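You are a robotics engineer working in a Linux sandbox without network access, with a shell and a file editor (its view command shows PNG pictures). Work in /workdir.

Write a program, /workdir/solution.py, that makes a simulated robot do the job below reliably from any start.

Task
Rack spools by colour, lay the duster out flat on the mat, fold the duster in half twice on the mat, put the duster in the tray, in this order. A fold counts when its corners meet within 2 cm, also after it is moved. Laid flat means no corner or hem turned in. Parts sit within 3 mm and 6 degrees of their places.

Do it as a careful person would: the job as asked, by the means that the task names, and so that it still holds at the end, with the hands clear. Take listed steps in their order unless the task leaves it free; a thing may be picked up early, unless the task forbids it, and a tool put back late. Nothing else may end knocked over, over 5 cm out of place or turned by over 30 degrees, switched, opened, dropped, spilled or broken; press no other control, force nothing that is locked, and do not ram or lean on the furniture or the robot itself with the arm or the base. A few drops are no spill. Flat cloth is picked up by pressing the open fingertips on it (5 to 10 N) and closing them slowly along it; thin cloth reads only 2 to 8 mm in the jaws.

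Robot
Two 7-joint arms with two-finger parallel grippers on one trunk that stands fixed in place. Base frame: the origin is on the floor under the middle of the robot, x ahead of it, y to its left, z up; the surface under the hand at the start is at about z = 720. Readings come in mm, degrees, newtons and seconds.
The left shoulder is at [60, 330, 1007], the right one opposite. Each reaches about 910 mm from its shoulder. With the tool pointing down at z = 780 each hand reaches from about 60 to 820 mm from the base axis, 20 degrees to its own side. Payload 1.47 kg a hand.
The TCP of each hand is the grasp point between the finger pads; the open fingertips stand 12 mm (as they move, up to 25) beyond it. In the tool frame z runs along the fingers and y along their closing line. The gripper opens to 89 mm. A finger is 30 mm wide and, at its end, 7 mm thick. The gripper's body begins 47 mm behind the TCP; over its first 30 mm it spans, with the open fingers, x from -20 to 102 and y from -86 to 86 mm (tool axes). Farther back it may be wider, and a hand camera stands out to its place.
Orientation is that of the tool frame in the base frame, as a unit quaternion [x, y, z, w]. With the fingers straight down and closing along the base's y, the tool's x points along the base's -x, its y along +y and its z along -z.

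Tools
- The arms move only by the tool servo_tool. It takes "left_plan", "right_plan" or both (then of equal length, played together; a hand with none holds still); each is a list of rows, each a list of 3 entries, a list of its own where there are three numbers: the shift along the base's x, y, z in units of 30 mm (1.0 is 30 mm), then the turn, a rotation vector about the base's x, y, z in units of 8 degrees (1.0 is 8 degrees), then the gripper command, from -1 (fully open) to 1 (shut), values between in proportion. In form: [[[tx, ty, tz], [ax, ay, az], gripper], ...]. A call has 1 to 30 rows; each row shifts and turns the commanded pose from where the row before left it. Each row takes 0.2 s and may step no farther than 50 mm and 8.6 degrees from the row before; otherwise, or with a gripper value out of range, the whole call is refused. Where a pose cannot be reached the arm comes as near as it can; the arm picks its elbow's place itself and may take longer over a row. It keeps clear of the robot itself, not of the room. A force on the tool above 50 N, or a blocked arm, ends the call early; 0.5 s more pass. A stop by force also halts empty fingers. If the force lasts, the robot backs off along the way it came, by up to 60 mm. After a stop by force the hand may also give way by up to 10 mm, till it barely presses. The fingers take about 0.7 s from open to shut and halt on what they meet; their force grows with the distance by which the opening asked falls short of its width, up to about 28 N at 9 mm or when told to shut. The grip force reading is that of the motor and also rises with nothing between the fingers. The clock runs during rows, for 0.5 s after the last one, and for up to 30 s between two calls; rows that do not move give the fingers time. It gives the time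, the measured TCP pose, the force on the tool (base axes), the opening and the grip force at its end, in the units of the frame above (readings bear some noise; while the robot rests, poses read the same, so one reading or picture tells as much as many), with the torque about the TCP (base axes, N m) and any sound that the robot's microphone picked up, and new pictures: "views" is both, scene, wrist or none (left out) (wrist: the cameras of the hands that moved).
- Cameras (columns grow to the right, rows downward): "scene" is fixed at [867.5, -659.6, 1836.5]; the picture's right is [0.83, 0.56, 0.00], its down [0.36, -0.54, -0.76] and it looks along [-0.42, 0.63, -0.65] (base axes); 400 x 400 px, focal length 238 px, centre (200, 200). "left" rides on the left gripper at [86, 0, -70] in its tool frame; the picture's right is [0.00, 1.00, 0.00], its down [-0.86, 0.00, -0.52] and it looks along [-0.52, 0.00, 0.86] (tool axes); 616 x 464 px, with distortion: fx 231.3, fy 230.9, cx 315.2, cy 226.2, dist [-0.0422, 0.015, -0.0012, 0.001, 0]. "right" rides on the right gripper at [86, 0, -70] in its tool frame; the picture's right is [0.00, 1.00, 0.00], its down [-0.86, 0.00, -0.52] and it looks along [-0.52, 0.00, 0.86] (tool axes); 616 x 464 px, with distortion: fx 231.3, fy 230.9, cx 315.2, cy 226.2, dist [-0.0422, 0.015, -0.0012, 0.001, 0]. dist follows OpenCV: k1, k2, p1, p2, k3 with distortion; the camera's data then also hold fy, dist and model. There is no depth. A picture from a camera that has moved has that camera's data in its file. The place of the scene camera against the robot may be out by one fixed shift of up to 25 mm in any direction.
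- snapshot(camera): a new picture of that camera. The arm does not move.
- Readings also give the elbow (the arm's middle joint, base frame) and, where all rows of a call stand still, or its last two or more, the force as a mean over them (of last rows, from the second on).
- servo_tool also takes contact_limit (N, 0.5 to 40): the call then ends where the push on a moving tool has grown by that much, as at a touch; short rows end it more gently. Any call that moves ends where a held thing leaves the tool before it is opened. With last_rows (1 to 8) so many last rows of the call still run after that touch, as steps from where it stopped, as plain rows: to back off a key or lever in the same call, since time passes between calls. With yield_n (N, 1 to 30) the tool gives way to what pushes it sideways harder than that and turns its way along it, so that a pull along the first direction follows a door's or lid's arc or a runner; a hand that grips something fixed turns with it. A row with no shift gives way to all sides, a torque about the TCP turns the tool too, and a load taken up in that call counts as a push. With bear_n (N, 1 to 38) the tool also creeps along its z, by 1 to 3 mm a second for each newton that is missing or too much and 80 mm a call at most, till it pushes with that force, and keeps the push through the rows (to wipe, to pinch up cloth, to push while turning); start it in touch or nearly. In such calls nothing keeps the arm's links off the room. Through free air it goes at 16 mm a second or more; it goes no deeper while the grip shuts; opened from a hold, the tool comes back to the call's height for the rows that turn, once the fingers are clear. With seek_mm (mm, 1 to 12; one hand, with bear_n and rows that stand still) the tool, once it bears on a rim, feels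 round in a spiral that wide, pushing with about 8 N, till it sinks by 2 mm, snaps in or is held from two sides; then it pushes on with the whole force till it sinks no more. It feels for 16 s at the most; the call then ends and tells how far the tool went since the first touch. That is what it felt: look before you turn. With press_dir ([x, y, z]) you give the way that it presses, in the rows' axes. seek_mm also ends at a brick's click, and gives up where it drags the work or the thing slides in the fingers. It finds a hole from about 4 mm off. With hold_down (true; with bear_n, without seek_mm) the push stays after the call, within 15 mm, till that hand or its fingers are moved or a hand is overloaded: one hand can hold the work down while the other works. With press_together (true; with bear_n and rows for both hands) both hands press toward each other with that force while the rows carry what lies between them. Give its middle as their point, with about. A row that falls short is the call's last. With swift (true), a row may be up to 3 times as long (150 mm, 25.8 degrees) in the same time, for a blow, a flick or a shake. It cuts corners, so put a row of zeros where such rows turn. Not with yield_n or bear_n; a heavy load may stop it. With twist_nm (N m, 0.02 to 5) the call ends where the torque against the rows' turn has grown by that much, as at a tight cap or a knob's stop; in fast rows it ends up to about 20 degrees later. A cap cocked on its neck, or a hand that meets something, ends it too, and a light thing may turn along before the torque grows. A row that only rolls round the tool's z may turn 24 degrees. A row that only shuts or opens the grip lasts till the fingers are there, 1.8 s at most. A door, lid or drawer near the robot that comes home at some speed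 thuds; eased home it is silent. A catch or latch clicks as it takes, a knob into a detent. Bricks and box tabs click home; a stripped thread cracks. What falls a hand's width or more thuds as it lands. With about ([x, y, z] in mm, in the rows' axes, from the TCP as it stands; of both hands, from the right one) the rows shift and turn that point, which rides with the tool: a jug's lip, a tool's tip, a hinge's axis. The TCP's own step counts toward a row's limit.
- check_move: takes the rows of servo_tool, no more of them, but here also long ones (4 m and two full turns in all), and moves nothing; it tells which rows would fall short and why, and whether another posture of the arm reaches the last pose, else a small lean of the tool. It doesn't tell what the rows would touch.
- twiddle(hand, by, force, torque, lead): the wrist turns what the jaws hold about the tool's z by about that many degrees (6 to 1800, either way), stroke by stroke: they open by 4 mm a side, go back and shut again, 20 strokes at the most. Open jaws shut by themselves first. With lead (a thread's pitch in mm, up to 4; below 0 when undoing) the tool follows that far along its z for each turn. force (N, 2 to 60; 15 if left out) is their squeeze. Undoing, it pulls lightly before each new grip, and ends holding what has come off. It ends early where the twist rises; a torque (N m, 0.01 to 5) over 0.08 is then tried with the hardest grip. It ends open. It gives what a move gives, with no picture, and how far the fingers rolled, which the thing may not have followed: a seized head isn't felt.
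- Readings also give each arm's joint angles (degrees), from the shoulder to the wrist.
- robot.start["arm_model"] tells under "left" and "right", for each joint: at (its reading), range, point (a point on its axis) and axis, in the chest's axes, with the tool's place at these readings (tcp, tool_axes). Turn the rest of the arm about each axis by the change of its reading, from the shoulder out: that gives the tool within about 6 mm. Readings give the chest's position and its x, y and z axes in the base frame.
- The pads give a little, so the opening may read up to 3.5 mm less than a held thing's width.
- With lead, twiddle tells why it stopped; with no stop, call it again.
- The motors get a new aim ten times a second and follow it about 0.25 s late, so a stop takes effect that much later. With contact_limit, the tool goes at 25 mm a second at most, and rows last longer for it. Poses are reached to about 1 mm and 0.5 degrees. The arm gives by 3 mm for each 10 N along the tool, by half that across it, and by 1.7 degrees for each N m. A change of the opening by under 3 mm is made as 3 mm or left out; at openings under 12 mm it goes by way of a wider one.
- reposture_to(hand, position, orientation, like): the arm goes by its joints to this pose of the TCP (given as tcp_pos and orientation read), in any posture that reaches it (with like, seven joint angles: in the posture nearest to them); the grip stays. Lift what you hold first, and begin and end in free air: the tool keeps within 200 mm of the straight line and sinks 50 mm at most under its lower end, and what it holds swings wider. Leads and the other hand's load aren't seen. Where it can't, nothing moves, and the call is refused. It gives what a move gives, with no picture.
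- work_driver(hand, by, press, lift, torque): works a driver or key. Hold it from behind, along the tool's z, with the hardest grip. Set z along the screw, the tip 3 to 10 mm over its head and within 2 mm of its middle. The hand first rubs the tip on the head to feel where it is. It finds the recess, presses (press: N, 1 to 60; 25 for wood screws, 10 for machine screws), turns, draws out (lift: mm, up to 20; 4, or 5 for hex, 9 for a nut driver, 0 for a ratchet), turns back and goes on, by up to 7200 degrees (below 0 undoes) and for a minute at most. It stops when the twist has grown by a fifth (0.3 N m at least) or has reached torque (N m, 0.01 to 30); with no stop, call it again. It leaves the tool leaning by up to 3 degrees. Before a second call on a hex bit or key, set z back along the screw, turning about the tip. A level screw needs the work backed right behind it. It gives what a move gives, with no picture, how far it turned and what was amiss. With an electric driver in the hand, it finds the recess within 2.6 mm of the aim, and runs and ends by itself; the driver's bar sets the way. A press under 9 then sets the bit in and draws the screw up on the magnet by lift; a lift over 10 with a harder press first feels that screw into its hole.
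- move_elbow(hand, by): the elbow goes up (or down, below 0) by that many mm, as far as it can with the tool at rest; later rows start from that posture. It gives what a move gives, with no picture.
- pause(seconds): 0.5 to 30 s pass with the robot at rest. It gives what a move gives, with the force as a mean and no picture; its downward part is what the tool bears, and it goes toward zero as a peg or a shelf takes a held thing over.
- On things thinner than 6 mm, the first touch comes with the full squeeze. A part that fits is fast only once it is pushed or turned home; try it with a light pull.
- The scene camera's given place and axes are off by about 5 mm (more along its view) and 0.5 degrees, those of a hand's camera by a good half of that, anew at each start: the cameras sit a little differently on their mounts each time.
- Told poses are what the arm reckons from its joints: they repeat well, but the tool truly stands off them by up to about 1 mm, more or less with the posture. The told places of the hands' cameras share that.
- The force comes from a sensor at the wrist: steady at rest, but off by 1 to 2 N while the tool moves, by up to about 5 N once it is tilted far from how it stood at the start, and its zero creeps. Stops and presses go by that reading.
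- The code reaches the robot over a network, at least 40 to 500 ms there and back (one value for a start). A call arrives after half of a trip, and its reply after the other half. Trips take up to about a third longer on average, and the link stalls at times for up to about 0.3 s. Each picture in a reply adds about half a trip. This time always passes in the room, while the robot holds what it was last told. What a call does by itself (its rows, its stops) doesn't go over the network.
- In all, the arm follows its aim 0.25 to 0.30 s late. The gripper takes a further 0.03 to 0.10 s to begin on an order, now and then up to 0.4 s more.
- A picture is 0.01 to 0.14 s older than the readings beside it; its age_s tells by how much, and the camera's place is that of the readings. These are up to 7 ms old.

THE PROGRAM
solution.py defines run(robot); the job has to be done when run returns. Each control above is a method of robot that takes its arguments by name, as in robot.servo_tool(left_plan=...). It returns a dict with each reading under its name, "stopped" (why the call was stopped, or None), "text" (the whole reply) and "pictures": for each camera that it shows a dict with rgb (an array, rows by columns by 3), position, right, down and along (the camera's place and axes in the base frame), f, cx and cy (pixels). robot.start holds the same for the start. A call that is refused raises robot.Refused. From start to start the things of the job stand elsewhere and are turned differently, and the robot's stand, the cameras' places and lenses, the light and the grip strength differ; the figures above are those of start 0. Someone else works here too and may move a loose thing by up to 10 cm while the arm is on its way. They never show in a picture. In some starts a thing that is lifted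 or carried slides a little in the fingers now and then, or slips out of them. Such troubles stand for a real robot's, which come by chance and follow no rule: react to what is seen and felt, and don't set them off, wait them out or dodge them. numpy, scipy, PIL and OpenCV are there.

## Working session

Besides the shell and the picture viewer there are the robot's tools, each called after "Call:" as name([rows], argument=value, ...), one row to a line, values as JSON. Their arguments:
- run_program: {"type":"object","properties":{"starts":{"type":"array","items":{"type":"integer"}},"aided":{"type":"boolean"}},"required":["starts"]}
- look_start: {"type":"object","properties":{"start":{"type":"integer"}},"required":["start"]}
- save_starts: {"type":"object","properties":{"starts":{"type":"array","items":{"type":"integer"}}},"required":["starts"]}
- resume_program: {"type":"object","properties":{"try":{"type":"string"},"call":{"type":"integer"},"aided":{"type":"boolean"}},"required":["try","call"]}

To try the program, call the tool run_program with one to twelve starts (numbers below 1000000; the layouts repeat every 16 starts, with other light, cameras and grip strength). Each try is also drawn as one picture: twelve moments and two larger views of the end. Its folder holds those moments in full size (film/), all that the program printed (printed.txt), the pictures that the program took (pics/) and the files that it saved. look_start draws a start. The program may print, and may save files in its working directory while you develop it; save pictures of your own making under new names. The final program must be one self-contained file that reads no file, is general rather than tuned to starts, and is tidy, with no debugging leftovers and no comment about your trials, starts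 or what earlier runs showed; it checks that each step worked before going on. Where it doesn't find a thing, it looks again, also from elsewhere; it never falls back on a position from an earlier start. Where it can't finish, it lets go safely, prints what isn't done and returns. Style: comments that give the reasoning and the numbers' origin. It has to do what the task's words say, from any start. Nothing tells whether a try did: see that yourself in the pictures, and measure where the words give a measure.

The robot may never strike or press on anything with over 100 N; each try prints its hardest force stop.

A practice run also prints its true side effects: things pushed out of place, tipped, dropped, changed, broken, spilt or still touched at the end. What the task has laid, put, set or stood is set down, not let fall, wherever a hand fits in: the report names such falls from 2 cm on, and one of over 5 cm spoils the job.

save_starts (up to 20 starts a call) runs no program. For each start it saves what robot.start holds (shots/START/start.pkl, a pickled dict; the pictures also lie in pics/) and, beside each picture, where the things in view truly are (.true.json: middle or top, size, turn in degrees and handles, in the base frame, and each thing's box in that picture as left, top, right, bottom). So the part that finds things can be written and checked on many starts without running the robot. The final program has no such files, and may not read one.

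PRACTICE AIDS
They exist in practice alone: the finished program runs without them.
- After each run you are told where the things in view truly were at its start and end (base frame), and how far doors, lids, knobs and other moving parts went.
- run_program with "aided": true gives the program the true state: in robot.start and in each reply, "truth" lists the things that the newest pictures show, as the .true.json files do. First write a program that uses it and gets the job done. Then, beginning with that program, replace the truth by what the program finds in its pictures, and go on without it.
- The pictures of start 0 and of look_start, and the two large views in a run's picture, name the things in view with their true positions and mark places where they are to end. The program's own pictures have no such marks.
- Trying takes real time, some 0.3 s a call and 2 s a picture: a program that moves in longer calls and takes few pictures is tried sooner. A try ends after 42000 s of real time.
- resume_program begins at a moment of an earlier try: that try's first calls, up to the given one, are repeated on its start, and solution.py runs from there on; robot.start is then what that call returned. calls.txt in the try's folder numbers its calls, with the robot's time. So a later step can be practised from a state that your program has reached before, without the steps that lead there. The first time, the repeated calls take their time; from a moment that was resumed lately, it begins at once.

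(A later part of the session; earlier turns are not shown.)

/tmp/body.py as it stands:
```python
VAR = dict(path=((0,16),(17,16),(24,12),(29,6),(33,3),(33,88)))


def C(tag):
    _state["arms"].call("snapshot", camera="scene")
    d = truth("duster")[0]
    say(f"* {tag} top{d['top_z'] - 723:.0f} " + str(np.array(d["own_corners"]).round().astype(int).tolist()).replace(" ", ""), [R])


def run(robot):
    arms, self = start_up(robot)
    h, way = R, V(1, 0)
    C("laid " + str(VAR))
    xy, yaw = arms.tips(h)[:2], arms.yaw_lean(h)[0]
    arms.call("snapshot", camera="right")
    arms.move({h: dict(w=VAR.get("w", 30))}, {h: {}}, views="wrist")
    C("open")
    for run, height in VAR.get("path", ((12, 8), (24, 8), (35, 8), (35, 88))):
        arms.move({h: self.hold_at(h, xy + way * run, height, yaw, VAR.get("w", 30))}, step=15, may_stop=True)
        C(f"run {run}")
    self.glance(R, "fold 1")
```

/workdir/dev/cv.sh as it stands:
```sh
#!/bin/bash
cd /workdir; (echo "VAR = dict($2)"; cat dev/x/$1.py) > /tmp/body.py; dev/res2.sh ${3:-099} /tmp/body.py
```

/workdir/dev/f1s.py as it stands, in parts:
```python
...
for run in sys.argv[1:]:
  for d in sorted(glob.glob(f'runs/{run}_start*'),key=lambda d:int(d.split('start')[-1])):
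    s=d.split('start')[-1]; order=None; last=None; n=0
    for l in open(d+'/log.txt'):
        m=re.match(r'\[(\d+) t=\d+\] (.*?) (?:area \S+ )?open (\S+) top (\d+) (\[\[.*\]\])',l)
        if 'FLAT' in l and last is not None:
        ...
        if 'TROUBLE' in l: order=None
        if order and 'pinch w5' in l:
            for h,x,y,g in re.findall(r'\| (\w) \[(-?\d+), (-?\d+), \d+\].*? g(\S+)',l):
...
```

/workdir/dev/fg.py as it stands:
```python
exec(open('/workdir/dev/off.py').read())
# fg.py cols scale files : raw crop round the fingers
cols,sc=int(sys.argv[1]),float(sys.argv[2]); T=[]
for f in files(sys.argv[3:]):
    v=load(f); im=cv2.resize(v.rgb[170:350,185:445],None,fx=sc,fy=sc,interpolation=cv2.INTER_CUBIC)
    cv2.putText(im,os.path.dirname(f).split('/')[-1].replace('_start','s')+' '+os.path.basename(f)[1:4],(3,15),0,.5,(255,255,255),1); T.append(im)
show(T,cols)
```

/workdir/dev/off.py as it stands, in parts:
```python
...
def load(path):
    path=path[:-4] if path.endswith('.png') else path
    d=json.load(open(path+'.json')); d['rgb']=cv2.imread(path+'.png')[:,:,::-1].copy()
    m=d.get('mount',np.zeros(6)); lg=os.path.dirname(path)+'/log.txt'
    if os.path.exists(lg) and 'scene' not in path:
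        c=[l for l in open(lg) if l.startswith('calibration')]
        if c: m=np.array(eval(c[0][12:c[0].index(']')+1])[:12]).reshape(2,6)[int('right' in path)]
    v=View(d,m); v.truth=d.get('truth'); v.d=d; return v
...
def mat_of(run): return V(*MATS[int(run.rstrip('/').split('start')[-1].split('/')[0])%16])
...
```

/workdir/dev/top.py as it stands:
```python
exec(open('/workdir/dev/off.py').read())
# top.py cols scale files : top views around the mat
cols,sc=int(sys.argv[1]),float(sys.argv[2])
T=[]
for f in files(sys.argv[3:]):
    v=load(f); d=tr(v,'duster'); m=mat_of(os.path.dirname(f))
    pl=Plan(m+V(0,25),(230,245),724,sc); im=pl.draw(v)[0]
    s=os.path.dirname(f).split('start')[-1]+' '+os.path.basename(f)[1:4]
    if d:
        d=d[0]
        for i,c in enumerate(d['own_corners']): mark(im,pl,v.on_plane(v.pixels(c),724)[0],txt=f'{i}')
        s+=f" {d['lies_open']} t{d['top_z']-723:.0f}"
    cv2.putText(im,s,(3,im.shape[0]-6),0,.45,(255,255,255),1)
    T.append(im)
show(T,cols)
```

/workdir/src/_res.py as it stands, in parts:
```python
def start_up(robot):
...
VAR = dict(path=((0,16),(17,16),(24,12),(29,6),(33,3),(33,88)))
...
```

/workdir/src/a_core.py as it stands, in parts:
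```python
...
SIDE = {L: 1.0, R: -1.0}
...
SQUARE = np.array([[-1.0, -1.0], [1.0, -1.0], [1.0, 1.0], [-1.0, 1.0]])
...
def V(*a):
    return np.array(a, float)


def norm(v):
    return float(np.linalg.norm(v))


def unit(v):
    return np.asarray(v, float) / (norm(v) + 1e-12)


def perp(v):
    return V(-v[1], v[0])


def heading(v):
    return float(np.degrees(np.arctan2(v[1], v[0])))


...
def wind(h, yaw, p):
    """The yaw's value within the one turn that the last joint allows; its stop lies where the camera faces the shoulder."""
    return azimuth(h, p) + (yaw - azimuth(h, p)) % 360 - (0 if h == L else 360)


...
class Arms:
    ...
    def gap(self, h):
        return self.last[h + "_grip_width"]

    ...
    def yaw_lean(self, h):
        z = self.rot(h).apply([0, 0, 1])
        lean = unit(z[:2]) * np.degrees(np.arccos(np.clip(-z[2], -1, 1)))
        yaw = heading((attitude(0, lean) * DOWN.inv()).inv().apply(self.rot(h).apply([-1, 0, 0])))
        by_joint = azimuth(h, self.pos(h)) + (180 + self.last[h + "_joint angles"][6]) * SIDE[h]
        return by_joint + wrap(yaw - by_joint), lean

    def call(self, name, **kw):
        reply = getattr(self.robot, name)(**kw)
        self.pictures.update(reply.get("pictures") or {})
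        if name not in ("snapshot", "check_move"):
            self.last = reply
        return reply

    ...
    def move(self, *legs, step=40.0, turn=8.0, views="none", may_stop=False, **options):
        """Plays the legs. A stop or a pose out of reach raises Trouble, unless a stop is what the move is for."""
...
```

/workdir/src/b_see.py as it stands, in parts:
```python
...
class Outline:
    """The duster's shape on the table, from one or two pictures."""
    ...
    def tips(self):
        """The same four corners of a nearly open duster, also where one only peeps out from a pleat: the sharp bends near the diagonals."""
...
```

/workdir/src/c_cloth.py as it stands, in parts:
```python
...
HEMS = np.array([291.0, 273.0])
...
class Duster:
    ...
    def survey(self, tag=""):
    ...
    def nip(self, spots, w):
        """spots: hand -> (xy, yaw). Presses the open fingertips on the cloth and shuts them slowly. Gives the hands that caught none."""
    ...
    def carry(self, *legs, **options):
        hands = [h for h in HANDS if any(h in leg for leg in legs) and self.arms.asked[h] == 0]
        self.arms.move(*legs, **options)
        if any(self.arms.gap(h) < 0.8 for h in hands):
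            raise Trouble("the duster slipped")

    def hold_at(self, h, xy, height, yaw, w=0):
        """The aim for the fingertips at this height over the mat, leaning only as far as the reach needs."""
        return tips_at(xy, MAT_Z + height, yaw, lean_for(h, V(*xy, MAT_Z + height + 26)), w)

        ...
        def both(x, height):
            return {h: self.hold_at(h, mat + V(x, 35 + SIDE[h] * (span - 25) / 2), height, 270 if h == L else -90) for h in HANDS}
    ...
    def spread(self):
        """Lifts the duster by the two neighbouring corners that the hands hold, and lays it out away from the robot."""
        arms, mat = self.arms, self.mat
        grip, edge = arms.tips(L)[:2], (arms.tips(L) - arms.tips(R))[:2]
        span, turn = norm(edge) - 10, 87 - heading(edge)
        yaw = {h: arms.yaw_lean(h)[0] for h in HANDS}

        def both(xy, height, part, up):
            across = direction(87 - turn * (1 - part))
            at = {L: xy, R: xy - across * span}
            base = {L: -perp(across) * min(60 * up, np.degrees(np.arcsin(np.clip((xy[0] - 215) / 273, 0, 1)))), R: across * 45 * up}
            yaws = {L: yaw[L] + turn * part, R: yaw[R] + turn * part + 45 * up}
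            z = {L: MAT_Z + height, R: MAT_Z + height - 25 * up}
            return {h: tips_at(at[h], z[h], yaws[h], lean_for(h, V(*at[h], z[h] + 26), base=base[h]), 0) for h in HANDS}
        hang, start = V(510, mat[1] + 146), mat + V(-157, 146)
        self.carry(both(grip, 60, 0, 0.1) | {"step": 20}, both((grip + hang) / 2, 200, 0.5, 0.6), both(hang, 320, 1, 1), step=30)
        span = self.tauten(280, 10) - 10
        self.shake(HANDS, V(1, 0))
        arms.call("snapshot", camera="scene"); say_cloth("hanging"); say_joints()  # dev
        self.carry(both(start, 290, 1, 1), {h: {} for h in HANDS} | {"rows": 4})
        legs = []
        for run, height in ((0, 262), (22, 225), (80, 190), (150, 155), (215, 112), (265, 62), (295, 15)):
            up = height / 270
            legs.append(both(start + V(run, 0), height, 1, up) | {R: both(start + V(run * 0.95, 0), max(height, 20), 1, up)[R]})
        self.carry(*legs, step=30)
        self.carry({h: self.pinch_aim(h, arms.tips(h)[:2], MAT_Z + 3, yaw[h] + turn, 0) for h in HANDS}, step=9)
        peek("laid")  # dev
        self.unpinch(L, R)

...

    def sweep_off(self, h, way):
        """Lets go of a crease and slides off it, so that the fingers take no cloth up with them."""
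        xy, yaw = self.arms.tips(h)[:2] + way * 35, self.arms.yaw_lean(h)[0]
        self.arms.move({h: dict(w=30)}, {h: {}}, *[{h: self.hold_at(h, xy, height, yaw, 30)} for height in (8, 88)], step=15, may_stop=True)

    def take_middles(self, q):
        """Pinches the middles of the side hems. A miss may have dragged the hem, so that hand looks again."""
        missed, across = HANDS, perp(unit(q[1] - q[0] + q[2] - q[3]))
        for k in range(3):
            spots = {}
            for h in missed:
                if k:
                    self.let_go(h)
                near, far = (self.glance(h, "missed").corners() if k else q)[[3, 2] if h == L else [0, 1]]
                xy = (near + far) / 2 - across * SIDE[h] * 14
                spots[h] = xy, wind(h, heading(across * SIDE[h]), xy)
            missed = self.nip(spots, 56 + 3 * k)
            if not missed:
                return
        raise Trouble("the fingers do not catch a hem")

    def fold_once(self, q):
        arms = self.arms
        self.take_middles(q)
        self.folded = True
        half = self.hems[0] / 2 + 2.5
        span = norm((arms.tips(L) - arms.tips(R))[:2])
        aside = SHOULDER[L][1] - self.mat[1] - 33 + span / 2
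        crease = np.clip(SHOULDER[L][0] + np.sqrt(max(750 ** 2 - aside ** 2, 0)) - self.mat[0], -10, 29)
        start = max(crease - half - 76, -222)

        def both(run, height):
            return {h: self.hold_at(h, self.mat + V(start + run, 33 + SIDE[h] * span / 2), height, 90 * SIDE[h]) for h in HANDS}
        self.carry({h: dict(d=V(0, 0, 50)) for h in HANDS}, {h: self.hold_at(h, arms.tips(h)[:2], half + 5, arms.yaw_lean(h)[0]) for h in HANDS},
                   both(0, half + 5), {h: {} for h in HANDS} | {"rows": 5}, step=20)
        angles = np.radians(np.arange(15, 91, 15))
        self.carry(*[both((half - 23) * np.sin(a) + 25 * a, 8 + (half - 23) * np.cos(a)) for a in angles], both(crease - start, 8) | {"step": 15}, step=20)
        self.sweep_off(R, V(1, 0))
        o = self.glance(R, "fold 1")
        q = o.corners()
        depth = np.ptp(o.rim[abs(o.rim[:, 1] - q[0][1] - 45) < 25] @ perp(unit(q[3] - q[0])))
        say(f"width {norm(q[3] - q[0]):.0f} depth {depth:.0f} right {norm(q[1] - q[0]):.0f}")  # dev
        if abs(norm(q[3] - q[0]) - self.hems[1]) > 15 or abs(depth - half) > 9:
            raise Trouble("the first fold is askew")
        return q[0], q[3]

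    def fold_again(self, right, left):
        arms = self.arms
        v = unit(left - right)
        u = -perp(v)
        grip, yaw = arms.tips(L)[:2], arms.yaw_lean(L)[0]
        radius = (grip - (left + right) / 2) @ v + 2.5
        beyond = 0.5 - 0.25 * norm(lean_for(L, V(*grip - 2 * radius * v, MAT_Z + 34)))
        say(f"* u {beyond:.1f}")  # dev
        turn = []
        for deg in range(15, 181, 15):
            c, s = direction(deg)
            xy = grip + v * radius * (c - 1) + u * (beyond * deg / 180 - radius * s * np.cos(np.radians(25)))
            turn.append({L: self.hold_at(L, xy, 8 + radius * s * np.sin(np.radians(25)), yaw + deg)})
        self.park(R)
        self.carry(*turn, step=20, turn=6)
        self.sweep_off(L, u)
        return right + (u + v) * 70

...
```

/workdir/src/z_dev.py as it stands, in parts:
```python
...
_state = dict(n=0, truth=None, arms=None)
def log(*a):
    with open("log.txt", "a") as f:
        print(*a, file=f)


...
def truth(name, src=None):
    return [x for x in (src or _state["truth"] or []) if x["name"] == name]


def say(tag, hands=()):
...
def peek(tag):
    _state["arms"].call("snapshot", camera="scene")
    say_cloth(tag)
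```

```bash
cd /workdir; d=$(ls -d runs/129*); grep -E "\*|fold" $d/log.txt | cut -c1-190;  python3 dev/fg.py 2 1.9 129s105:5r; python3 dev/top.py 2 1.0 129s105:30r 128s105:15r
```

```text
[3 t=228] * laid {'path': ((0, 16), (17, 16), (24, 12), (29, 6), (33, 3), (33, 88))} top25 [[500,145,726],[500,144,731],[500,-130,724],[521,-130,724]] | r [628, -113, 758] y-90 l-0,0 F[-0.6,
[6 t=230] * open top27 [[500,145,726],[500,144,731],[500,-129,724],[521,-130,724]] | r [628, -113, 758] y-90 l-0,0 F[-0.4, -0.5, 0.2] g30.4
[8 t=231] * run 0 top27 [[500,145,726],[500,144,731],[500,-129,724],[521,-130,724]] | r [628, -114, 764] y-90 l-0,0 F[-0.6, -0.4, 0.0] g30.4
[10 t=232] * run 17 top25 [[500,145,726],[500,144,731],[500,-129,724],[521,-130,724]] | r [644, -113, 765] y-90 l0,0 F[-0.8, 0.0, -0.3] g30.4
[12 t=233] * run 24 top24 [[500,145,726],[500,144,731],[501,-129,724],[521,-130,724]] | r [652, -114, 759] y-90 l-0,0 F[-0.2, 0.1, 0.1] g30.4
[14 t=234] * run 29 top24 [[500,145,726],[500,143,732],[505,-131,724],[521,-130,724]] | r [658, -113, 754] y-90 l-0,0 F[-0.2, -0.1, 0.4] g30.4
[16 t=235] * run 33 top24 [[500,145,726],[500,142,732],[509,-132,724],[521,-130,724]] | r [660, -114, 752] y-90 l1,-0 F[-1.1, -0.1, 1.2] g30.4
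[18 t=237] * run 33 top24 [[500,145,726],[500,142,732],[509,-132,724],[521,-130,724]] | r [661, -113, 836] y-90 l-0,0 F[-0.3, -0.4, -0.1] g30.4
[19 t=239] fold 1 area 41.3 open 0.5 top 747 [[500,145,726],[500,142,732],[509,-132,724],[521,-130,724]]
```

View /workdir/dev/v/a.png

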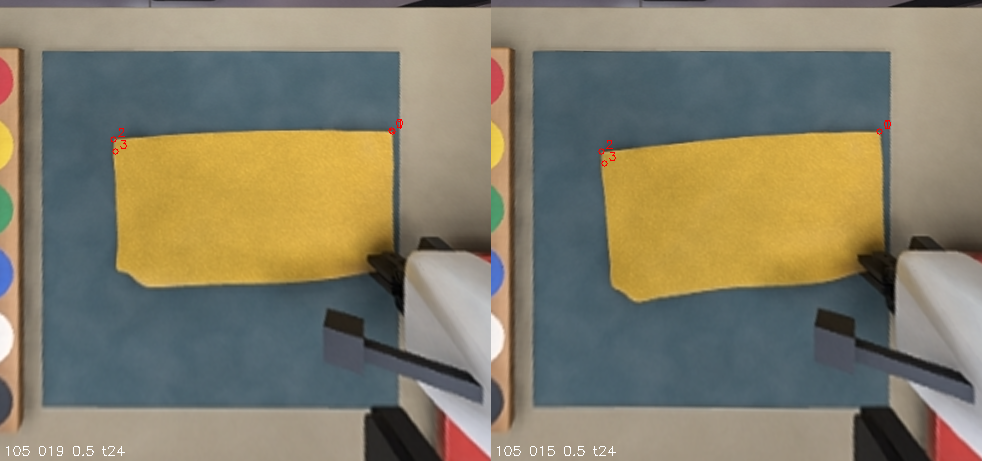

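```bash
cd /workdir; cat > dev/x/w2.py <<'E'


def C():
    _state["arms"].call("snapshot", camera="scene")
    c = np.array(truth("duster")[0]["own_corners"])
    u = c[:, :2] - c[:, :2].mean(0)
    return c[[int(np.argmax(u @ w)) for w in SQUARE]]


def run(robot):
    arms, self = start_up(robot)
    for line, w, err in VAR["tests"]:
        q = C()[:, :2]
        across = perp(unit(q[1] - q[0] + q[2] - q[3]))
        spots = {}
        for h in HANDS:
            near, far = q[[3, 2] if h == L else [0, 1]]
            xy = near + (far - near) * line / 16 + unit(far - near) * err - across * SIDE[h] * 16
            spots[h] = xy, wind(h, heading(across * SIDE[h]), xy)
        missed = self.nip(spots, w)
        gaps = [arms.gap(h) for h in HANDS]
        arms.move({h: {} for h in HANDS}, views="wrist")
        d = (C()[:, :2] - q)[:, 0].round()
        say(f"* line {line} w{w} e{err} len {norm(q[2] - q[3]):.0f},{norm(q[1] - q[0]):.0f} gaps {gaps} L {d[3]},{d[2]} R {d[0]},{d[1]} top {truth('duster')[0]['top_z'] - 723:.0f}")
        arms.move({h: {} for h in HANDS} | {"rows": 3}, bear_n=5)
        arms.move(*[{h: dict(w=w, d=V(0, 0, -2.25)) for h in HANDS} | {"rows": rows} for w, rows in ((36, 4), (60, 4))], may_stop=True)
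        arms.move({h: dict(d=V(0, 0, 90)) for h in HANDS}, may_stop=True)
E
dev/cv.sh w2 "tests=((8,48,0),(5,48,4),(11,48,-4),(3,52,5),(13,52,-5),(7,56,5),(10,56,-5),(4,48,7),(12,44,0),(6,44,4))" 127
```

```text
built
```

Call:
resume_program(try="127_start104", call=79, aided=true)

```text
start 104: the program ran to its end; ended at 462 s after 112 calls; force stops 0; side effects: none; picture: runs/130_start104/film.png
truly, at the start (base frame, mm): spool middle [644.0, -417.0, 746.0], turned -157.0 degrees; spool middle [454.0, -283.0, 746.0], turned 86.0 degrees; spool middle [756.0, -411.0, 746.0], turned -52.0 degrees; spool middle [586.0, -322.0, 746.0], turned -12.0 degrees; spool middle [454.0, -362.0, 746.0], turned -89.0 degrees; spool middle [745.0, -305.0, 746.0], turned 12.0 degrees; duster middle [458.0, 367.0, 737.0], its own corners [[512.0, 455.0, 721.0], [474.0, 385.0, 721.0], [469.0, 346.0, 742.0], [512.0, 395.0, 721.0]], 29% lying open; mat top [600.0, 25.0, 723.0], turned -90.0 degrees; duster tray top [730.0, 350.0, 724.0], turned -90.0 degrees; spool rack middle [605.0, -205.0, 749.0], turned -90.0 degrees; tray middle [730.0, 350.0, 731.0], turned -90.0 degrees
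truly, at the end (base frame, mm): spool middle [644.0, -417.0, 746.0], turned -157.0 degrees; spool middle [454.0, -283.0, 746.0], turned 86.0 degrees; spool middle [756.0, -411.0, 746.0], turned -52.0 degrees; spool middle [586.0, -322.0, 746.0], turned -12.0 degrees; spool middle [454.0, -362.0, 746.0], turned -89.0 degrees; spool middle [745.0, -305.0, 746.0], turned 12.0 degrees; duster middle [615.0, 57.0, 729.0], its own corners [[715.0, 197.0, 727.0], [516.0, 187.0, 724.0], [518.0, -67.0, 728.0], [724.0, -79.0, 726.0]], 66% lying open; mat top [600.0, 25.0, 723.0], turned -90.0 degrees; duster tray top [730.0, 350.0, 724.0], turned -90.0 degrees; spool rack middle [605.0, -205.0, 749.0], turned -90.0 degrees; tray middle [730.0, 350.0, 731.0], turned -90.0 degrees
```

```bash
cd /workdir; d=$(ls -d runs/130*); grep -E "\*|fold|!" $d/log.txt | cut -c1-190; ls $d | grep right.png | tr '\n' ' '
```

```text
[10 t=226] * line 8 w48 e0 len 296,296 gaps [2.3, 2.3] L 19.0,-17.0 R 19.0,-17.0 top 18
[21 t=247] * line 5 w48 e4 len 263,260 gaps [2.3, 2.3] L 15.0,0.0 R 12.0,0.0 top 19
[32 t=267] * line 11 w48 e-4 len 260,248 gaps [2.3, 2.3] L 0.0,-10.0 R 0.0,-8.0 top 18
[43 t=290] * line 3 w52 e5 len 258,251 gaps [2.3, 2.3] L 18.0,0.0 R 15.0,0.0 top 18
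[54 t=318] * line 13 w52 e-5 len 251,249 gaps [2.3, 2.3] L 0.0,-15.0 R 0.0,-17.0 top 18
[65 t=343] * line 7 w56 e5 len 247,246 gaps [2.7, 2.7] L 21.0,-3.0 R 54.0,-5.0 top 29
[76 t=364] * line 10 w56 e-5 len 228,188 gaps [2.3, 2.3] L 0.0,-13.0 R 0.0,-10.0 top 32
[87 t=385] * line 4 w48 e7 len 222,198 gaps [3.0, 2.3] L 24.0,-4.0 R -16.0,-13.0 top 30
[98 t=408] * line 12 w44 e0 len 206,208 gaps [0.0, 2.3] L 0.0,-3.0 R 0.0,-14.0 top 28
[109 t=454] * line 6 w44 e4 len 197,202 gaps [12.2, 3.4] L 1.0,-8.0 R 3.0,1.0 top 31
p009_right.png p020_right.png p031_right.png p042_right.png p053_right.png p064_right.png p075_right.png p086_right.png p097_right.png p108_right.png 
```

```bash
cd /workdir; python3 - <<'E'
p='src/c_cloth.py'; s=open(p).read()
s=s.replace("missed = self.nip(spots, 56 + 3 * k)","missed = self.nip(spots, round(self.hems[0] / 6) + 5 * k)")
s=s.replace("""        xy, yaw = self.arms.tips(h)[:2] + way * 35, self.arms.yaw_lean(h)[0]
        self.arms.move({h: dict(w=30)}, {h: {}}, *[{h: self.hold_at(h, xy, height, yaw, 30)} for height in (8, 88)], step=15, may_stop=True)""",
"""        xy, yaw = self.arms.tips(h)[:2], self.arms.yaw_lean(h)[0]
        path = (0, 14), (16, 14), (23, 9), (27, 4), (27, 4), (27, 88)
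        self.arms.move({h: dict(w=30)}, {h: {}}, *[{h: self.hold_at(h, xy + way * run, below + height, yaw, 30)} for run, height in path], step=12, may_stop=True)""")
s=s.replace("def sweep_off(self, h, way):","def sweep_off(self, h, way, below=0):").replace("self.sweep_off(L, u)","self.sweep_off(L, u, 2)")
s=s.replace("""        self.carry(*turn, step=20, turn=6)
""","""        self.carry(*turn, step=20, turn=6)
        peek("packet turned")  # dev
""").replace("""| {"step": 15}, step=20)
        self.sweep_off(R""","""| {"step": 15}, step=20)
        peek("fold 1 held")  # dev
        self.sweep_off(R""")
open(p,'w').write(s)
E
sed -i "s/'pinch w5' in l/re.search('pinch w[45]', l)/" dev/f1s.py
cat > dev/nl.py <<'E'
import sys,re,glob,numpy as np
# nl.py K RUNS: height history of corner K (0 NR,1 FR,2 FL,3 NL) through each smoothing
K=int(sys.argv[1]); W=((-1,-1),(1,-1),(1,1),(-1,1))[K]
for run in sys.argv[2:]:
  for d in sorted(glob.glob(f'runs/{run}_start*'),key=lambda d:int(d.split('start')[-1])):
    s=d.split('start')[-1]; cur=''
    for l in open(d+'/log.txt'):
        m=re.match(r'\[(\d+) t=\d+\] (.*?) (?:area \S+ )?open (\S+) top (\d+) (\[\[.*\]\])',l)
        if m:
            c=np.array(eval(m.group(5)))
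            if m.group(2).startswith('hanging'): hang=c
            if m.group(2).startswith('laid'):
                u=c[:,:2]-c[:,:2].mean(0); k=int(np.argmax(u@W)); nr=int(np.argmax(u@(-1,-1))); nl=int(np.argmax(u@(-1,1)))
                cur=f"{run}s{s} c{k} hang NL{hang[nl].tolist()} NR{hang[nr].tolist()} d{(c[nl]-c[nr])[:2].tolist()}: {c[k,2]-723}".replace(', ',',')
            if cur and 'LOOK' in m.group(2): cur+=f" {c[k,2]-723}"
        if cur and '] pair' in l: cur+=' p'+l.split('pair ')[1].strip()
        if cur and ('FLAT' in l or 'TROUBLE' in l): print(cur[:170]); cur=''
E
python3 dev/nl.py 3 122 127
```

```text
127s104 c1 hang NL[506,213,796] NR[524,-57,759] d[17,278]: 1 1 p1un3 1
127s105 c1 hang NL[522,153,780] NR[500,-102,753] d[23,267]: 10 10 p1un3 5
127s105 c3 hang NL[514,153,810] NR[496,-94,763] d[20,274]: 1 1 p1un3 1 psweep1 1 p1un3 1 proll1 1 p1un3 1 p03 1 pbend1 1 p02 1
127s106 c1 hang NL[531,32,802] NR[531,-170,772] d[-1,223]: 8 5 p1un3 5 p02 4 p1un3 3 proll1 3 p1un3 3 p02 3 p1un3 3 pbend0 3 p02 2 p1un3 3 pbend0 3 p02 3
127s106 c1 hang NL[523,31,787] NR[517,-219,771] d[-16,269]: 1 1 p1un3 1 pbend2 1
127s107 c1 hang NL[494,210,800] NR[512,-55,762] d[10,266]: 1 1 p1un3 1
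127s108 c1 hang NL[522,160,802] NR[491,-105,761] d[27,270]: 1 1 p1un3 2 pbend2 0 pbend2 0 p1un3 1 p03 1 p1un2 1
127s109 c1 hang NL[516,242,799] NR[500,-19,771] d[16,270]: 1 1 p1un3 1 p1un3 1
127s110 c1 hang NL[529,86,804] NR[531,-123,770] d[-12,176]: 7 7 p1un3 7 p02 7 p1un3 7 p02 7 p1un3 7 p02 7 p1un3 7 proll1 7 p1un3 7
127s110 c1 hang NL[514,103,789] NR[523,-161,760] d[17,255]: 7 6 p1un3 9 pbend2 8 pbend2 8 p03 7 p1un2 8
127s111 c1 hang NL[519,144,777] NR[502,-113,759] d[50,214]: 1 1 p1un3 1 p1un3 1 p02 1 p1un3 1 p02 1 p1un3 1 p02 0 p1un3 1 p02 1
127s111 c1 hang NL[518,140,808] NR[525,-105,765] d[44,259]: 15 15 p1un3 14 proll1 14 p1un3 15 proll1 16 p1un3 15 p1un3 16 proll1 16 p1un3 16 p1un3 16 pbend3 11 p02 11 p1u
127s112 c1 hang NL[520,171,806] NR[516,-19,784] d[18,291]: -2 -2 p1un3 -2 p02 0 p1un3 1 pbend2 1 p02 1 p03 1
127s113 c1 hang NL[531,149,782] NR[529,-118,769] d[11,276]: 1 1 p1un3 1 pbend2 1
127s114 c1 hang NL[514,105,790] NR[497,-169,761] d[16,277]: 3 3 p1un3 3 p02 3
127s118 c1 hang NL[530,382,799] NR[488,120,784] d[15,274]: 1 1 p1un3 1 p1un3 1 pbend2 1 pbend2 1 pbend1 1 p02 1
```

```bash
cd /workdir; python3 - <<'E'
p='src/c_cloth.py'; s=open(p).read()
s=s.replace("mat + V(-157, 146)","mat + V(-VAR.get('back', 157), 146)")
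s=s.replace("self.carry(both(start, 290, 1, 1), {h","self.carry(both(start, VAR.get('top', 290), 1, 1), {h")
s=s.replace("for run, height in ((0, 262), (22, 225), (80, 190), (150, 155), (215, 112), (265, 62), (295, 15)):","for run, height in VAR.get('lay', ((0, 262), (22, 225), (80, 190), (150, 155), (215, 112), (265, 62), (295, 15))):")
s=s.replace("up = height / 270","up = min(height / 270, 1)")
open(p,'w').write(s)
E
cat > dev/x/l1.py <<'E'


def run(robot):
    arms, self = start_up(robot)
    say("* " + str(VAR))
    self.spread()
    self.survey("a")
E
dev/cv.sh l1 "back=195,top=305,lay=((12,285),(35,258),(70,225),(115,190),(178,155),(248,112),(302,62),(333,15))" 127
```

```text
built
```

Call:
resume_program(try="127_start111", call=54, aided=true)

```text
start 111: the program ran to its end; ended at 212 s after 18 calls; force stops 0; side effects: none; picture: runs/131_start111/film.png
truly, at the start (base frame, mm): spool middle [458.0, -488.0, 746.0], turned 79.0 degrees; spool middle [419.0, -404.0, 746.0], turned 165.0 degrees; spool middle [568.0, -450.0, 746.0], turned -171.0 degrees; spool middle [492.0, -329.0, 746.0], turned 93.0 degrees; spool middle [341.0, -398.0, 746.0], turned 22.0 degrees; spool middle [645.0, -333.0, 746.0], turned 13.0 degrees; duster middle [389.0, 299.0, 732.0], its own corners [[390.0, 417.0, 721.0], [367.0, 319.0, 721.0], [354.0, 245.0, 726.0], [460.0, 329.0, 721.0]], 36% lying open; mat top [500.0, -25.0, 723.0], turned -90.0 degrees; duster tray top [630.0, 300.0, 724.0], turned -90.0 degrees; tray middle [630.0, 300.0, 731.0], turned -90.0 degrees; blue shorts middle [504.0, -798.0, 740.0], its own corners (two of the hem, then the upper outer ends) [[566.0, -874.0, 751.0], [466.0, -805.0, 721.0], [569.0,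 -786.0, 722.0], [542.0, -893.0, 730.0]], the middle of its top edge [614.0, -854.0, 723.0], 25% lying open
truly, at the end (base frame, mm): spool middle [458.0, -488.0, 746.0], turned 79.0 degrees; spool middle [419.0, -404.0, 746.0], turned 165.0 degrees; spool middle [568.0, -450.0, 746.0], turned -171.0 degrees; spool middle [492.0, -329.0, 746.0], turned 93.0 degrees; spool middle [341.0, -398.0, 746.0], turned 22.0 degrees; spool middle [645.0, -333.0, 746.0], turned 13.0 degrees; duster middle [497.0, 9.0, 726.0], its own corners [[647.0, 143.0, 724.0], [360.0, 116.0, 728.0], [351.0, -131.0, 724.0], [630.0, -107.0, 725.0]], 91% lying open; mat top [500.0, -25.0, 723.0], turned -90.0 degrees; duster tray top [630.0, 300.0, 724.0], turned -90.0 degrees; spool rack middle [505.0, -255.0, 749.0], turned -90.0 degrees; tray middle [630.0, 300.0, 731.0], turned -90.0 degrees
```

Call:
resume_program(try="127_start105", call=58, aided=true)

```text
start 105: the program ran to its end; ended at 183 s after 18 calls; force stops 0; side effects: none; picture: runs/132_start105/film.png
truly, at the start (base frame, mm): spool middle [570.0, -417.0, 746.0], turned -19.0 degrees; spool middle [474.0, -346.0, 746.0], turned -55.0 degrees; spool middle [717.0, -467.0, 746.0], turned -45.0 degrees; spool middle [600.0, -326.0, 746.0], turned -2.0 degrees; spool middle [454.0, -445.0, 746.0], turned 10.0 degrees; spool middle [667.0, -346.0, 746.0], turned 19.0 degrees; duster middle [468.0, 258.0, 735.0], its own corners [[476.0, 380.0, 721.0], [443.0, 270.0, 721.0], [436.0, 210.0, 731.0], [517.0, 299.0, 721.0]], 33% lying open; mat top [600.0, -25.0, 723.0], turned -90.0 degrees; duster tray top [730.0, 300.0, 724.0], turned -90.0 degrees; spool rack middle [605.0,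 -255.0, 749.0], turned -90.0 degrees
truly, at the end (base frame, mm): spool middle [570.0, -417.0, 746.0], turned -19.0 degrees; spool middle [474.0, -346.0, 746.0], turned -55.0 degrees; spool middle [717.0, -467.0, 746.0], turned -45.0 degrees; spool middle [600.0, -326.0, 746.0], turned -2.0 degrees; spool middle [454.0, -445.0, 746.0], turned 10.0 degrees; spool middle [667.0, -346.0, 746.0], turned 19.0 degrees; duster middle [593.0, 15.0, 725.0], its own corners [[749.0, 141.0, 724.0], [467.0, 136.0, 732.0], [441.0, -119.0, 724.0], [727.0, -110.0, 724.0]], 92% lying open; mat top [600.0, -25.0, 723.0], turned -90.0 degrees; duster tray top [730.0, 300.0, 724.0], turned -90.0 degrees; spool rack middle [605.0, -255.0, 749.0], turned -90.0 degrees; tray middle [730.0, 300.0, 731.0], turned -90.0 degrees
```

```bash
cd /workdir; grep -E "pinch w48" runs/127_start105/log.txt | head -1 | cut -c1-50; for d in runs/13[12]_*; do grep -E "\*|hanging|laid|LOOK|!|~" $d/log.txt | cut -c1-190; done; python3 dev/top.py 4 1.25 131s111:30r 127s111:69r 132s105:30r 127s105:73r
```

```text
[58 t=145] pinch w48 | r [626, 54, 748] y-81 l0,0 
[2 t=164] * {'back': 195, 'top': 305, 'lay': ((12, 285), (35, 258), (70, 225), (115, 190), (178, 155), (248, 112), (302, 62), (333, 15))}
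   ! 4 stopped in row 6 (right hand): the force on the tool changed by as much as was asked; the commanded pose now lies on the row's line, as far along as the tool got
[8 t=182] hanging open 0.11 top 1068 [[519,136,1067],[521,144,777],[504,-112,759],[503,-79,1016]]
[12 t=193] laid open 0.89 top 756 [[653,133,723],[360,115,729],[351,-131,724],[614,-93,723]]
[18 t=212] LOOK a area 71.0 open 0.91 top 755 [[647,143,724],[360,116,728],[351,-131,724],[630,-107,725]]
[2 t=146] * {'back': 195, 'top': 305, 'lay': ((12, 285), (35, 258), (70, 225), (115, 190), (178, 155), (248, 112), (302, 62), (333, 15))}
   ! 4 stopped in row 7 (right hand): the force on the tool changed by as much as was asked; the commanded pose now lies on the row's line, as far along as the tool got
[8 t=160] hanging open 0.14 top 1070 [[521,142,1070],[524,152,779],[495,-102,753],[504,-81,1016]]
[12 t=168] laid open 0.91 top 756 [[755,136,724],[468,136,733],[441,-119,724],[715,-99,724]]
[18 t=183] LOOK a area 74.3 open 0.92 top 753 [[749,141,724],[467,136,732],[441,-119,724],[727,-110,724]]
```

View /workdir/dev/v/a.png

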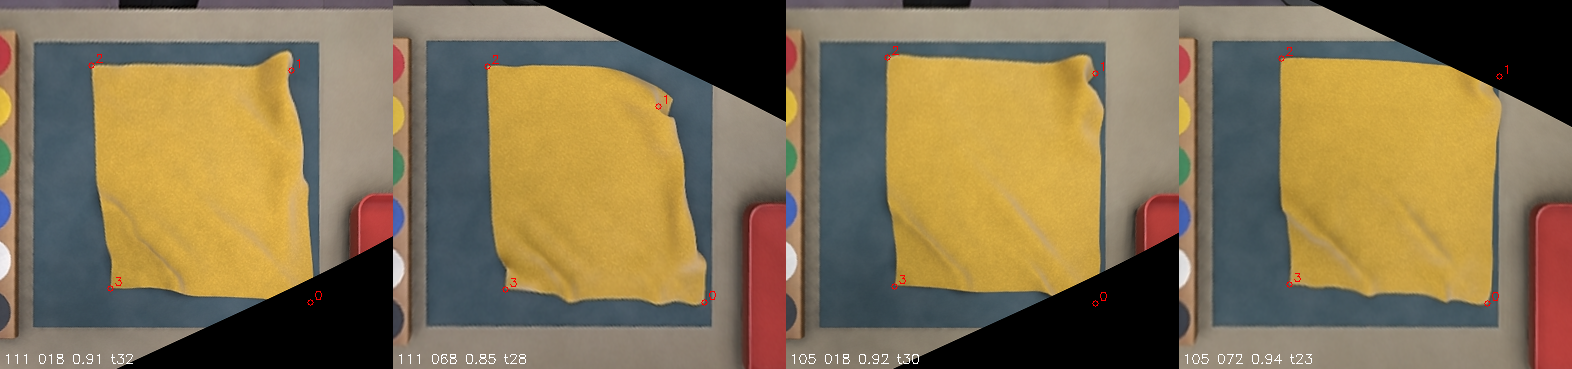

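```bash
cd /workdir; sed -i 's/    self.survey("a")/    self.smooth(); say("FLAT")/' dev/x/l1.py; dev/cv.sh l1 "back=195,top=305,lay=((12,285),(35,258),(70,225),(115,190),(178,155),(248,112),(302,62),(333,15))" 127
```

```text
built
```

Call:
resume_program(try="127_start111", call=54, aided=true)

```text
start 111: the program crashed; ended at 384 s after 88 calls; force stops 0; side effects: none; picture: runs/133_start111/film.png
truly, at the start (base frame, mm): spool middle [458.0, -488.0, 746.0], turned 79.0 degrees; spool middle [419.0, -404.0, 746.0], turned 165.0 degrees; spool middle [568.0, -450.0, 746.0], turned -171.0 degrees; spool middle [492.0, -329.0, 746.0], turned 93.0 degrees; spool middle [341.0, -398.0, 746.0], turned 22.0 degrees; spool middle [645.0, -333.0, 746.0], turned 13.0 degrees; duster middle [389.0, 299.0, 732.0], its own corners [[390.0, 417.0, 721.0], [367.0, 319.0, 721.0], [354.0, 245.0, 726.0], [460.0, 329.0, 721.0]], 36% lying open; mat top [500.0, -25.0, 723.0], turned -90.0 degrees; duster tray top [630.0, 300.0, 724.0], turned -90.0 degrees; tray middle [630.0, 300.0, 731.0], turned -90.0 degrees; blue shorts middle [504.0, -798.0, 740.0], its own corners (two of the hem, then the upper outer ends) [[566.0, -874.0, 751.0], [466.0, -805.0, 721.0], [569.0, -786.0, 722.0], [542.0, -893.0, 730.0]], the middle of its top edge [614.0, -854.0, 723.0], 25% lying open
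truly, at the end (base frame, mm): spool middle [458.0, -488.0, 746.0], turned 79.0 degrees; spool middle [419.0, -404.0, 746.0], turned 165.0 degrees; spool middle [568.0, -450.0, 746.0], turned -171.0 degrees; spool middle [492.0, -329.0, 746.0], turned 93.0 degrees; spool middle [341.0, -398.0, 746.0], turned 22.0 degrees; spool middle [645.0, -333.0, 746.0], turned 13.0 degrees; duster middle [497.0, 10.0, 725.0], its own corners [[645.0, 150.0, 724.0], [361.0, 135.0, 725.0], [350.0, -131.0, 724.0], [645.0, -127.0, 726.0]], 98% lying open; mat top [500.0, -25.0, 723.0], turned -90.0 degrees; duster tray top [630.0, 300.0, 724.0], turned -90.0 degrees; spool rack middle [505.0, -255.0, 749.0], turned -90.0 degrees; tray middle [630.0, 300.0, 731.0], turned -90.0 degrees
Traceback (most recent call last):
  File "solution.py", line 1646, in run
    self.smooth(); say("FLAT")
    ~~~~~~~~~~~^^
  File "solution.py", line 958, in smooth
    raise Trouble("the duster does not come flat")
<run_path>.Trouble: the duster does not come flat
```

Call:
resume_program(try="127_start105", call=58, aided=true)

```text
start 105: the program ran to its end; ended at 328 s after 74 calls; force stops 0; side effects: none; picture: runs/134_start105/film.png
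truly, at the start (base frame, mm): spool middle [570.0, -417.0, 746.0], turned -19.0 degrees; spool middle [474.0, -346.0, 746.0], turned -55.0 degrees; spool middle [717.0, -467.0, 746.0], turned -45.0 degrees; spool middle [600.0, -326.0, 746.0], turned -2.0 degrees; spool middle [454.0, -445.0, 746.0], turned 10.0 degrees; spool middle [667.0, -346.0, 746.0], turned 19.0 degrees; duster middle [468.0, 258.0, 735.0], its own corners [[476.0, 380.0, 721.0], [443.0, 270.0, 721.0], [436.0, 210.0, 731.0], [517.0, 299.0, 721.0]], 33% lying open; mat top [600.0, -25.0, 723.0], turned -90.0 degrees; duster tray top [730.0, 300.0, 724.0], turned -90.0 degrees; spool rack middle [605.0, -255.0, 749.0], turned -90.0 degrees
truly, at the end (base frame, mm): spool middle [570.0, -417.0, 746.0], turned -19.0 degrees; spool middle [474.0, -346.0, 746.0], turned -55.0 degrees; spool middle [717.0, -467.0, 746.0], turned -45.0 degrees; spool middle [600.0, -326.0, 746.0], turned -2.0 degrees; spool middle [454.0, -445.0, 746.0], turned 10.0 degrees; spool middle [667.0, -346.0, 746.0], turned 19.0 degrees; duster middle [607.0, 2.0, 724.0], its own corners [[754.0, 131.0, 724.0], [465.0, 140.0, 738.0], [458.0, -128.0, 724.0], [752.0, -141.0, 724.0]], 97% lying open; mat top [600.0, -25.0, 723.0], turned -90.0 degrees; duster tray top [730.0, 300.0, 724.0], turned -90.0 degrees; spool rack middle [605.0, -255.0, 749.0], turned -90.0 degrees; tray middle [730.0, 300.0, 731.0], turned -90.0 degrees
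```

```bash
cd /workdir; for d in runs/13[34]_*; do grep -E "LOOK|pair|FLAT|sides" $d/log.txt | cut -c1-170 | tail -12; done
```

```text
[56 t=306] pair 1un3
[64 t=326] LOOK smooth 6 area 77.0 open 0.96 top 739 [[641,151,724],[364,141,724],[348,-119,724],[644,-125,725]]
[64 t=326] sides [291. 276. 290. 255.] dent 10 gaps [0. 0. 4. 2.] lifts [-1.  0. -1.  3.] angles [109. 103. 112. 124.] skew 1 off [  3. -13.] fault 10.1
[64 t=326] pair 02
[72 t=346] LOOK smooth 7 area 77.9 open 0.98 top 739 [[644,151,724],[360,139,726],[347,-128,724],[643,-125,726]]
[72 t=346] sides [292. 277. 295. 255.] dent 8 gaps [0. 1. 8. 1.] lifts [-0.  1. -1.  9.] angles [103. 103. 104. 124.] skew 21 off [  4. -11.] fault 8.8
[72 t=346] pair 1un3
[80 t=365] LOOK smooth 8 area 77.7 open 0.99 top 740 [[642,149,724],[364,137,724],[349,-123,724],[646,-128,726]]
[80 t=365] sides [293. 275. 290. 263.] dent 14 gaps [0. 0. 1. 9.] lifts [-1.  1. -0.  5.] angles [102. 103. 111. 124.] skew -2 off [  1. -10.] fault 13.6
[80 t=365] pair 02
[88 t=384] LOOK smooth 9 area 78.7 open 0.98 top 740 [[645,150,724],[361,135,725],[350,-131,724],[645,-127,726]]
[88 t=384] sides [292. 273. 293. 269.] dent 15 gaps [ 1.  1.  1. 13.] lifts [-1.  1. -0.  6.] angles [107. 103. 103. 122.] skew 6 off [  2. -10.] fault 15.1
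[50 t=280] LOOK smooth 4 area 80.8 open 1.0 top 743 [[751,143,724],[461,147,743],[445,-125,724],[743,-130,724]]
[50 t=280] sides [295. 275. 293. 273.] dent 3 gaps [1. 2. 2. 8.] lifts [-1.  0. -0. 17.] angles [102. 109. 119. 138.] skew 2 off [  2. -12.] fault 10.1
[50 t=280] pair 1un3
[58 t=296] LOOK smooth 5 area 80.5 open 1.0 top 740 [[750,139,724],[458,147,740],[450,-126,724],[746,-133,724]]
[58 t=296] sides [295. 274. 291. 273.] dent 2 gaps [1. 3. 3. 6.] lifts [-1. -1. -1. 14.] angles [114. 111. 117. 128.] skew -8 off [  1. -10.] fault 7.2
[58 t=296] pair 02
[66 t=311] LOOK smooth 6 area 80.1 open 1.0 top 740 [[754,144,724],[461,146,740],[450,-127,724],[745,-130,724]]
[66 t=311] sides [292. 273. 292. 272.] dent 1 gaps [0. 1. 2. 5.] lifts [-1. -1. -1. 14.] angles [110. 108. 120. 133.] skew 6 off [ -1. -11.] fault 7.3
[66 t=311] pair 1un3
[74 t=328] LOOK smooth 7 area 78.3 open 0.97 top 738 [[754,131,724],[465,140,738],[458,-128,724],[752,-141,724]]
[74 t=328] sides [294. 272. 286. 265.] dent 2 gaps [0. 3. 2. 3.] lifts [-1. -1. -1. 13.] angles [109. 115. 115. 127.] skew -15 off [-7. -4.] fault 6.4
[74 t=328] FLAT
```

```bash
cd /workdir; python3 - <<'E'
p='src/c_cloth.py'; s=open(p).read()
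s=s.replace("mat + V(-VAR.get('back', 157), 146)","mat + V(-157, 146)")
s=s.replace("self.carry(both(start, VAR.get('top', 290), 1, 1), {h","self.carry(both(start, 290, 1, 1), {h")
s=s.replace("VAR.get('lay', ((0, 262), (22, 225), (80, 190), (150, 155), (215, 112), (265, 62), (295, 15))):","((0, 262), (22, 225), (80, 190), (150, 155), (215, 112), (265, 62), (295, 15)):")
s=s.replace("up = min(height / 270, 1)","up = height / 270")
open(p,'w').write(s)
E
grep -c VAR src/c_cloth.py; cat dev/off.py; cat > dev/g1.py <<'E'
exec(open('/workdir/dev/off.py').read())
import re
for run in sys.argv[1:]:
  for d in sorted(glob.glob(f'runs/{run}_start*'),key=lambda d:int(d.split('start')[-1])):
    for l in open(d+'/log.txt'):
        m=re.match(r'\[(\d+) t=\d+\] fold 1 area \S+ open (\S+) top (\d+) (\[\[.*\]\])',l)
        if not m: continue
        v=load(f'{d}/p{int(m.group(1)):03d}_right.png'); o=Outline([v],mat_of(d)); c=np.array(eval(m.group(4))); c=c[np.argsort(c[:,1])]
        off=[norm((c[3]-c[2])[:2]),norm((c[0]-c[1])[:2])]
        near=o.rim[o.rim[:,0]<o.rim[:,0].min()+95]
        box=cv2.boxPoints(cv2.minAreaRect(near.astype(np.float32))); right,left=[min(box,key=lambda p:p@w) for w in ((1,1),(1,-1))]
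        vv=unit(left-right); u=-perp(vv); a,b=((o.rim-right)@np.c_[u,vv]).T; W=norm(left-right)
        dep=[np.ptp(a[abs(b-y)<12]) for y in (40,W/2,W-75)]
        notch=[np.linalg.norm(o.rim-p,axis=1).min() for p in (left,right)]
        wn=np.ptp(b[a<45]); H=HEMS if W<283 else HEMS[::-1]
        print(f"{run}s{d.split('start')[-1]:3s} off L{off[0]:3.0f} R{off[1]:3.0f} | W {W:.0f} wn {wn:.0f} notch {np.round(notch)} dep {np.round(dep)} turn {heading(u):.1f}", '<<<' if max(off)>12 else '')
E
python3 dev/g1.py 119 122 127
```

```text
0
import json,pickle,glob,os,sys
for f in ['a_core.py','b_see.py']+sorted(os.path.basename(x) for x in glob.glob('/workdir/src/[cde]_*.py')): exec(open('/workdir/src/'+f).read())
def say(*a,**k): pass
def log(*a): pass
def say_cloth(*a,**k): pass
def load(path):
    path=path[:-4] if path.endswith('.png') else path
    d=json.load(open(path+'.json')); d['rgb']=cv2.imread(path+'.png')[:,:,::-1].copy()
    m=d.get('mount',np.zeros(6)); lg=os.path.dirname(path)+'/log.txt'
    if os.path.exists(lg) and 'scene' not in path:
        c=[l for l in open(lg) if l.startswith('calibration')]
        if c: m=np.array(eval(c[0][12:c[0].index(']')+1])[:12]).reshape(2,6)[int('right' in path)]
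    v=View(d,m); v.truth=d.get('truth'); v.d=d; return v
def tr(v,name): return [t for t in (v.truth or []) if t['name']==name]
MATS=[(600,25),(550,-25),(650,-75),(500,-25),(500,25),(600,75),(550,225),(500,25),(600,25),(600,-25),(600,-125),(550,25),(600,-25),(550,75),(600,-75),(500,-25)]
def mat_of(run): return V(*MATS[int(run.rstrip('/').split('start')[-1].split('/')[0])%16])
def show(tiles,cols,name='a'):
    H=max(t.shape[0] for t in tiles); W=max(t.shape[1] for t in tiles); T=[]
    for t in tiles:
        if t.ndim==2: t=np.dstack([t]*3)
        c=np.zeros((H,W,3),np.uint8); c[:t.shape[0],:t.shape[1]]=t; T.append(c)
    while len(T)%cols: T.append(np.zeros((H,W,3),np.uint8))
    cv2.imwrite(f'/workdir/dev/v/{name}.png',np.vstack([np.hstack(T[i:i+cols]) for i in range(0,len(T),cols)])[:,:,::-1])
def mark(im,pl,p,col=(255,0,0),txt=None,r=3):
    c=tuple(int(round(x)) for x in pl.cell(p)); cv2.circle(im,c,r,col,1)
    if txt is not None: cv2.putText(im,str(txt),(c[0]+4,c[1]-3),0,.4,col,1)
def files(args):
    """run_start:call[l|r],call.. -> newest picture at or before that call"""
    out=[]
    for a in args:
        if ':' not in a: out.append(a); continue
        r,cs=a.split(':'); r='/workdir/runs/'+r.replace('s','_start')
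        for c in cs.split(','):
            cam={'r':'right','l':'left','s':'scene'}.get(c[-1],'left'); n=int(c.rstrip('lrs'))
            out.append([f for f in sorted(glob.glob(f'{r}/p*_{cam}.png')) if int(os.path.basename(f)[1:4])<=n][-1])
    return outTraceback (most recent call last):
  File "/workdir/dev/g1.py", line 8, in <module>
    v=load(f'{d}/p{int(m.group(1)):03d}_right.png'); o=Outline([v],mat_of(d)); c=np.array(eval(m.group(4))); c=c[np.argsort(c[:,1])]
  File "<string>", line 8, in load
FileNotFoundError: [Errno 2] No such file or directory: 'runs/119_start80/p303_right.json'
```

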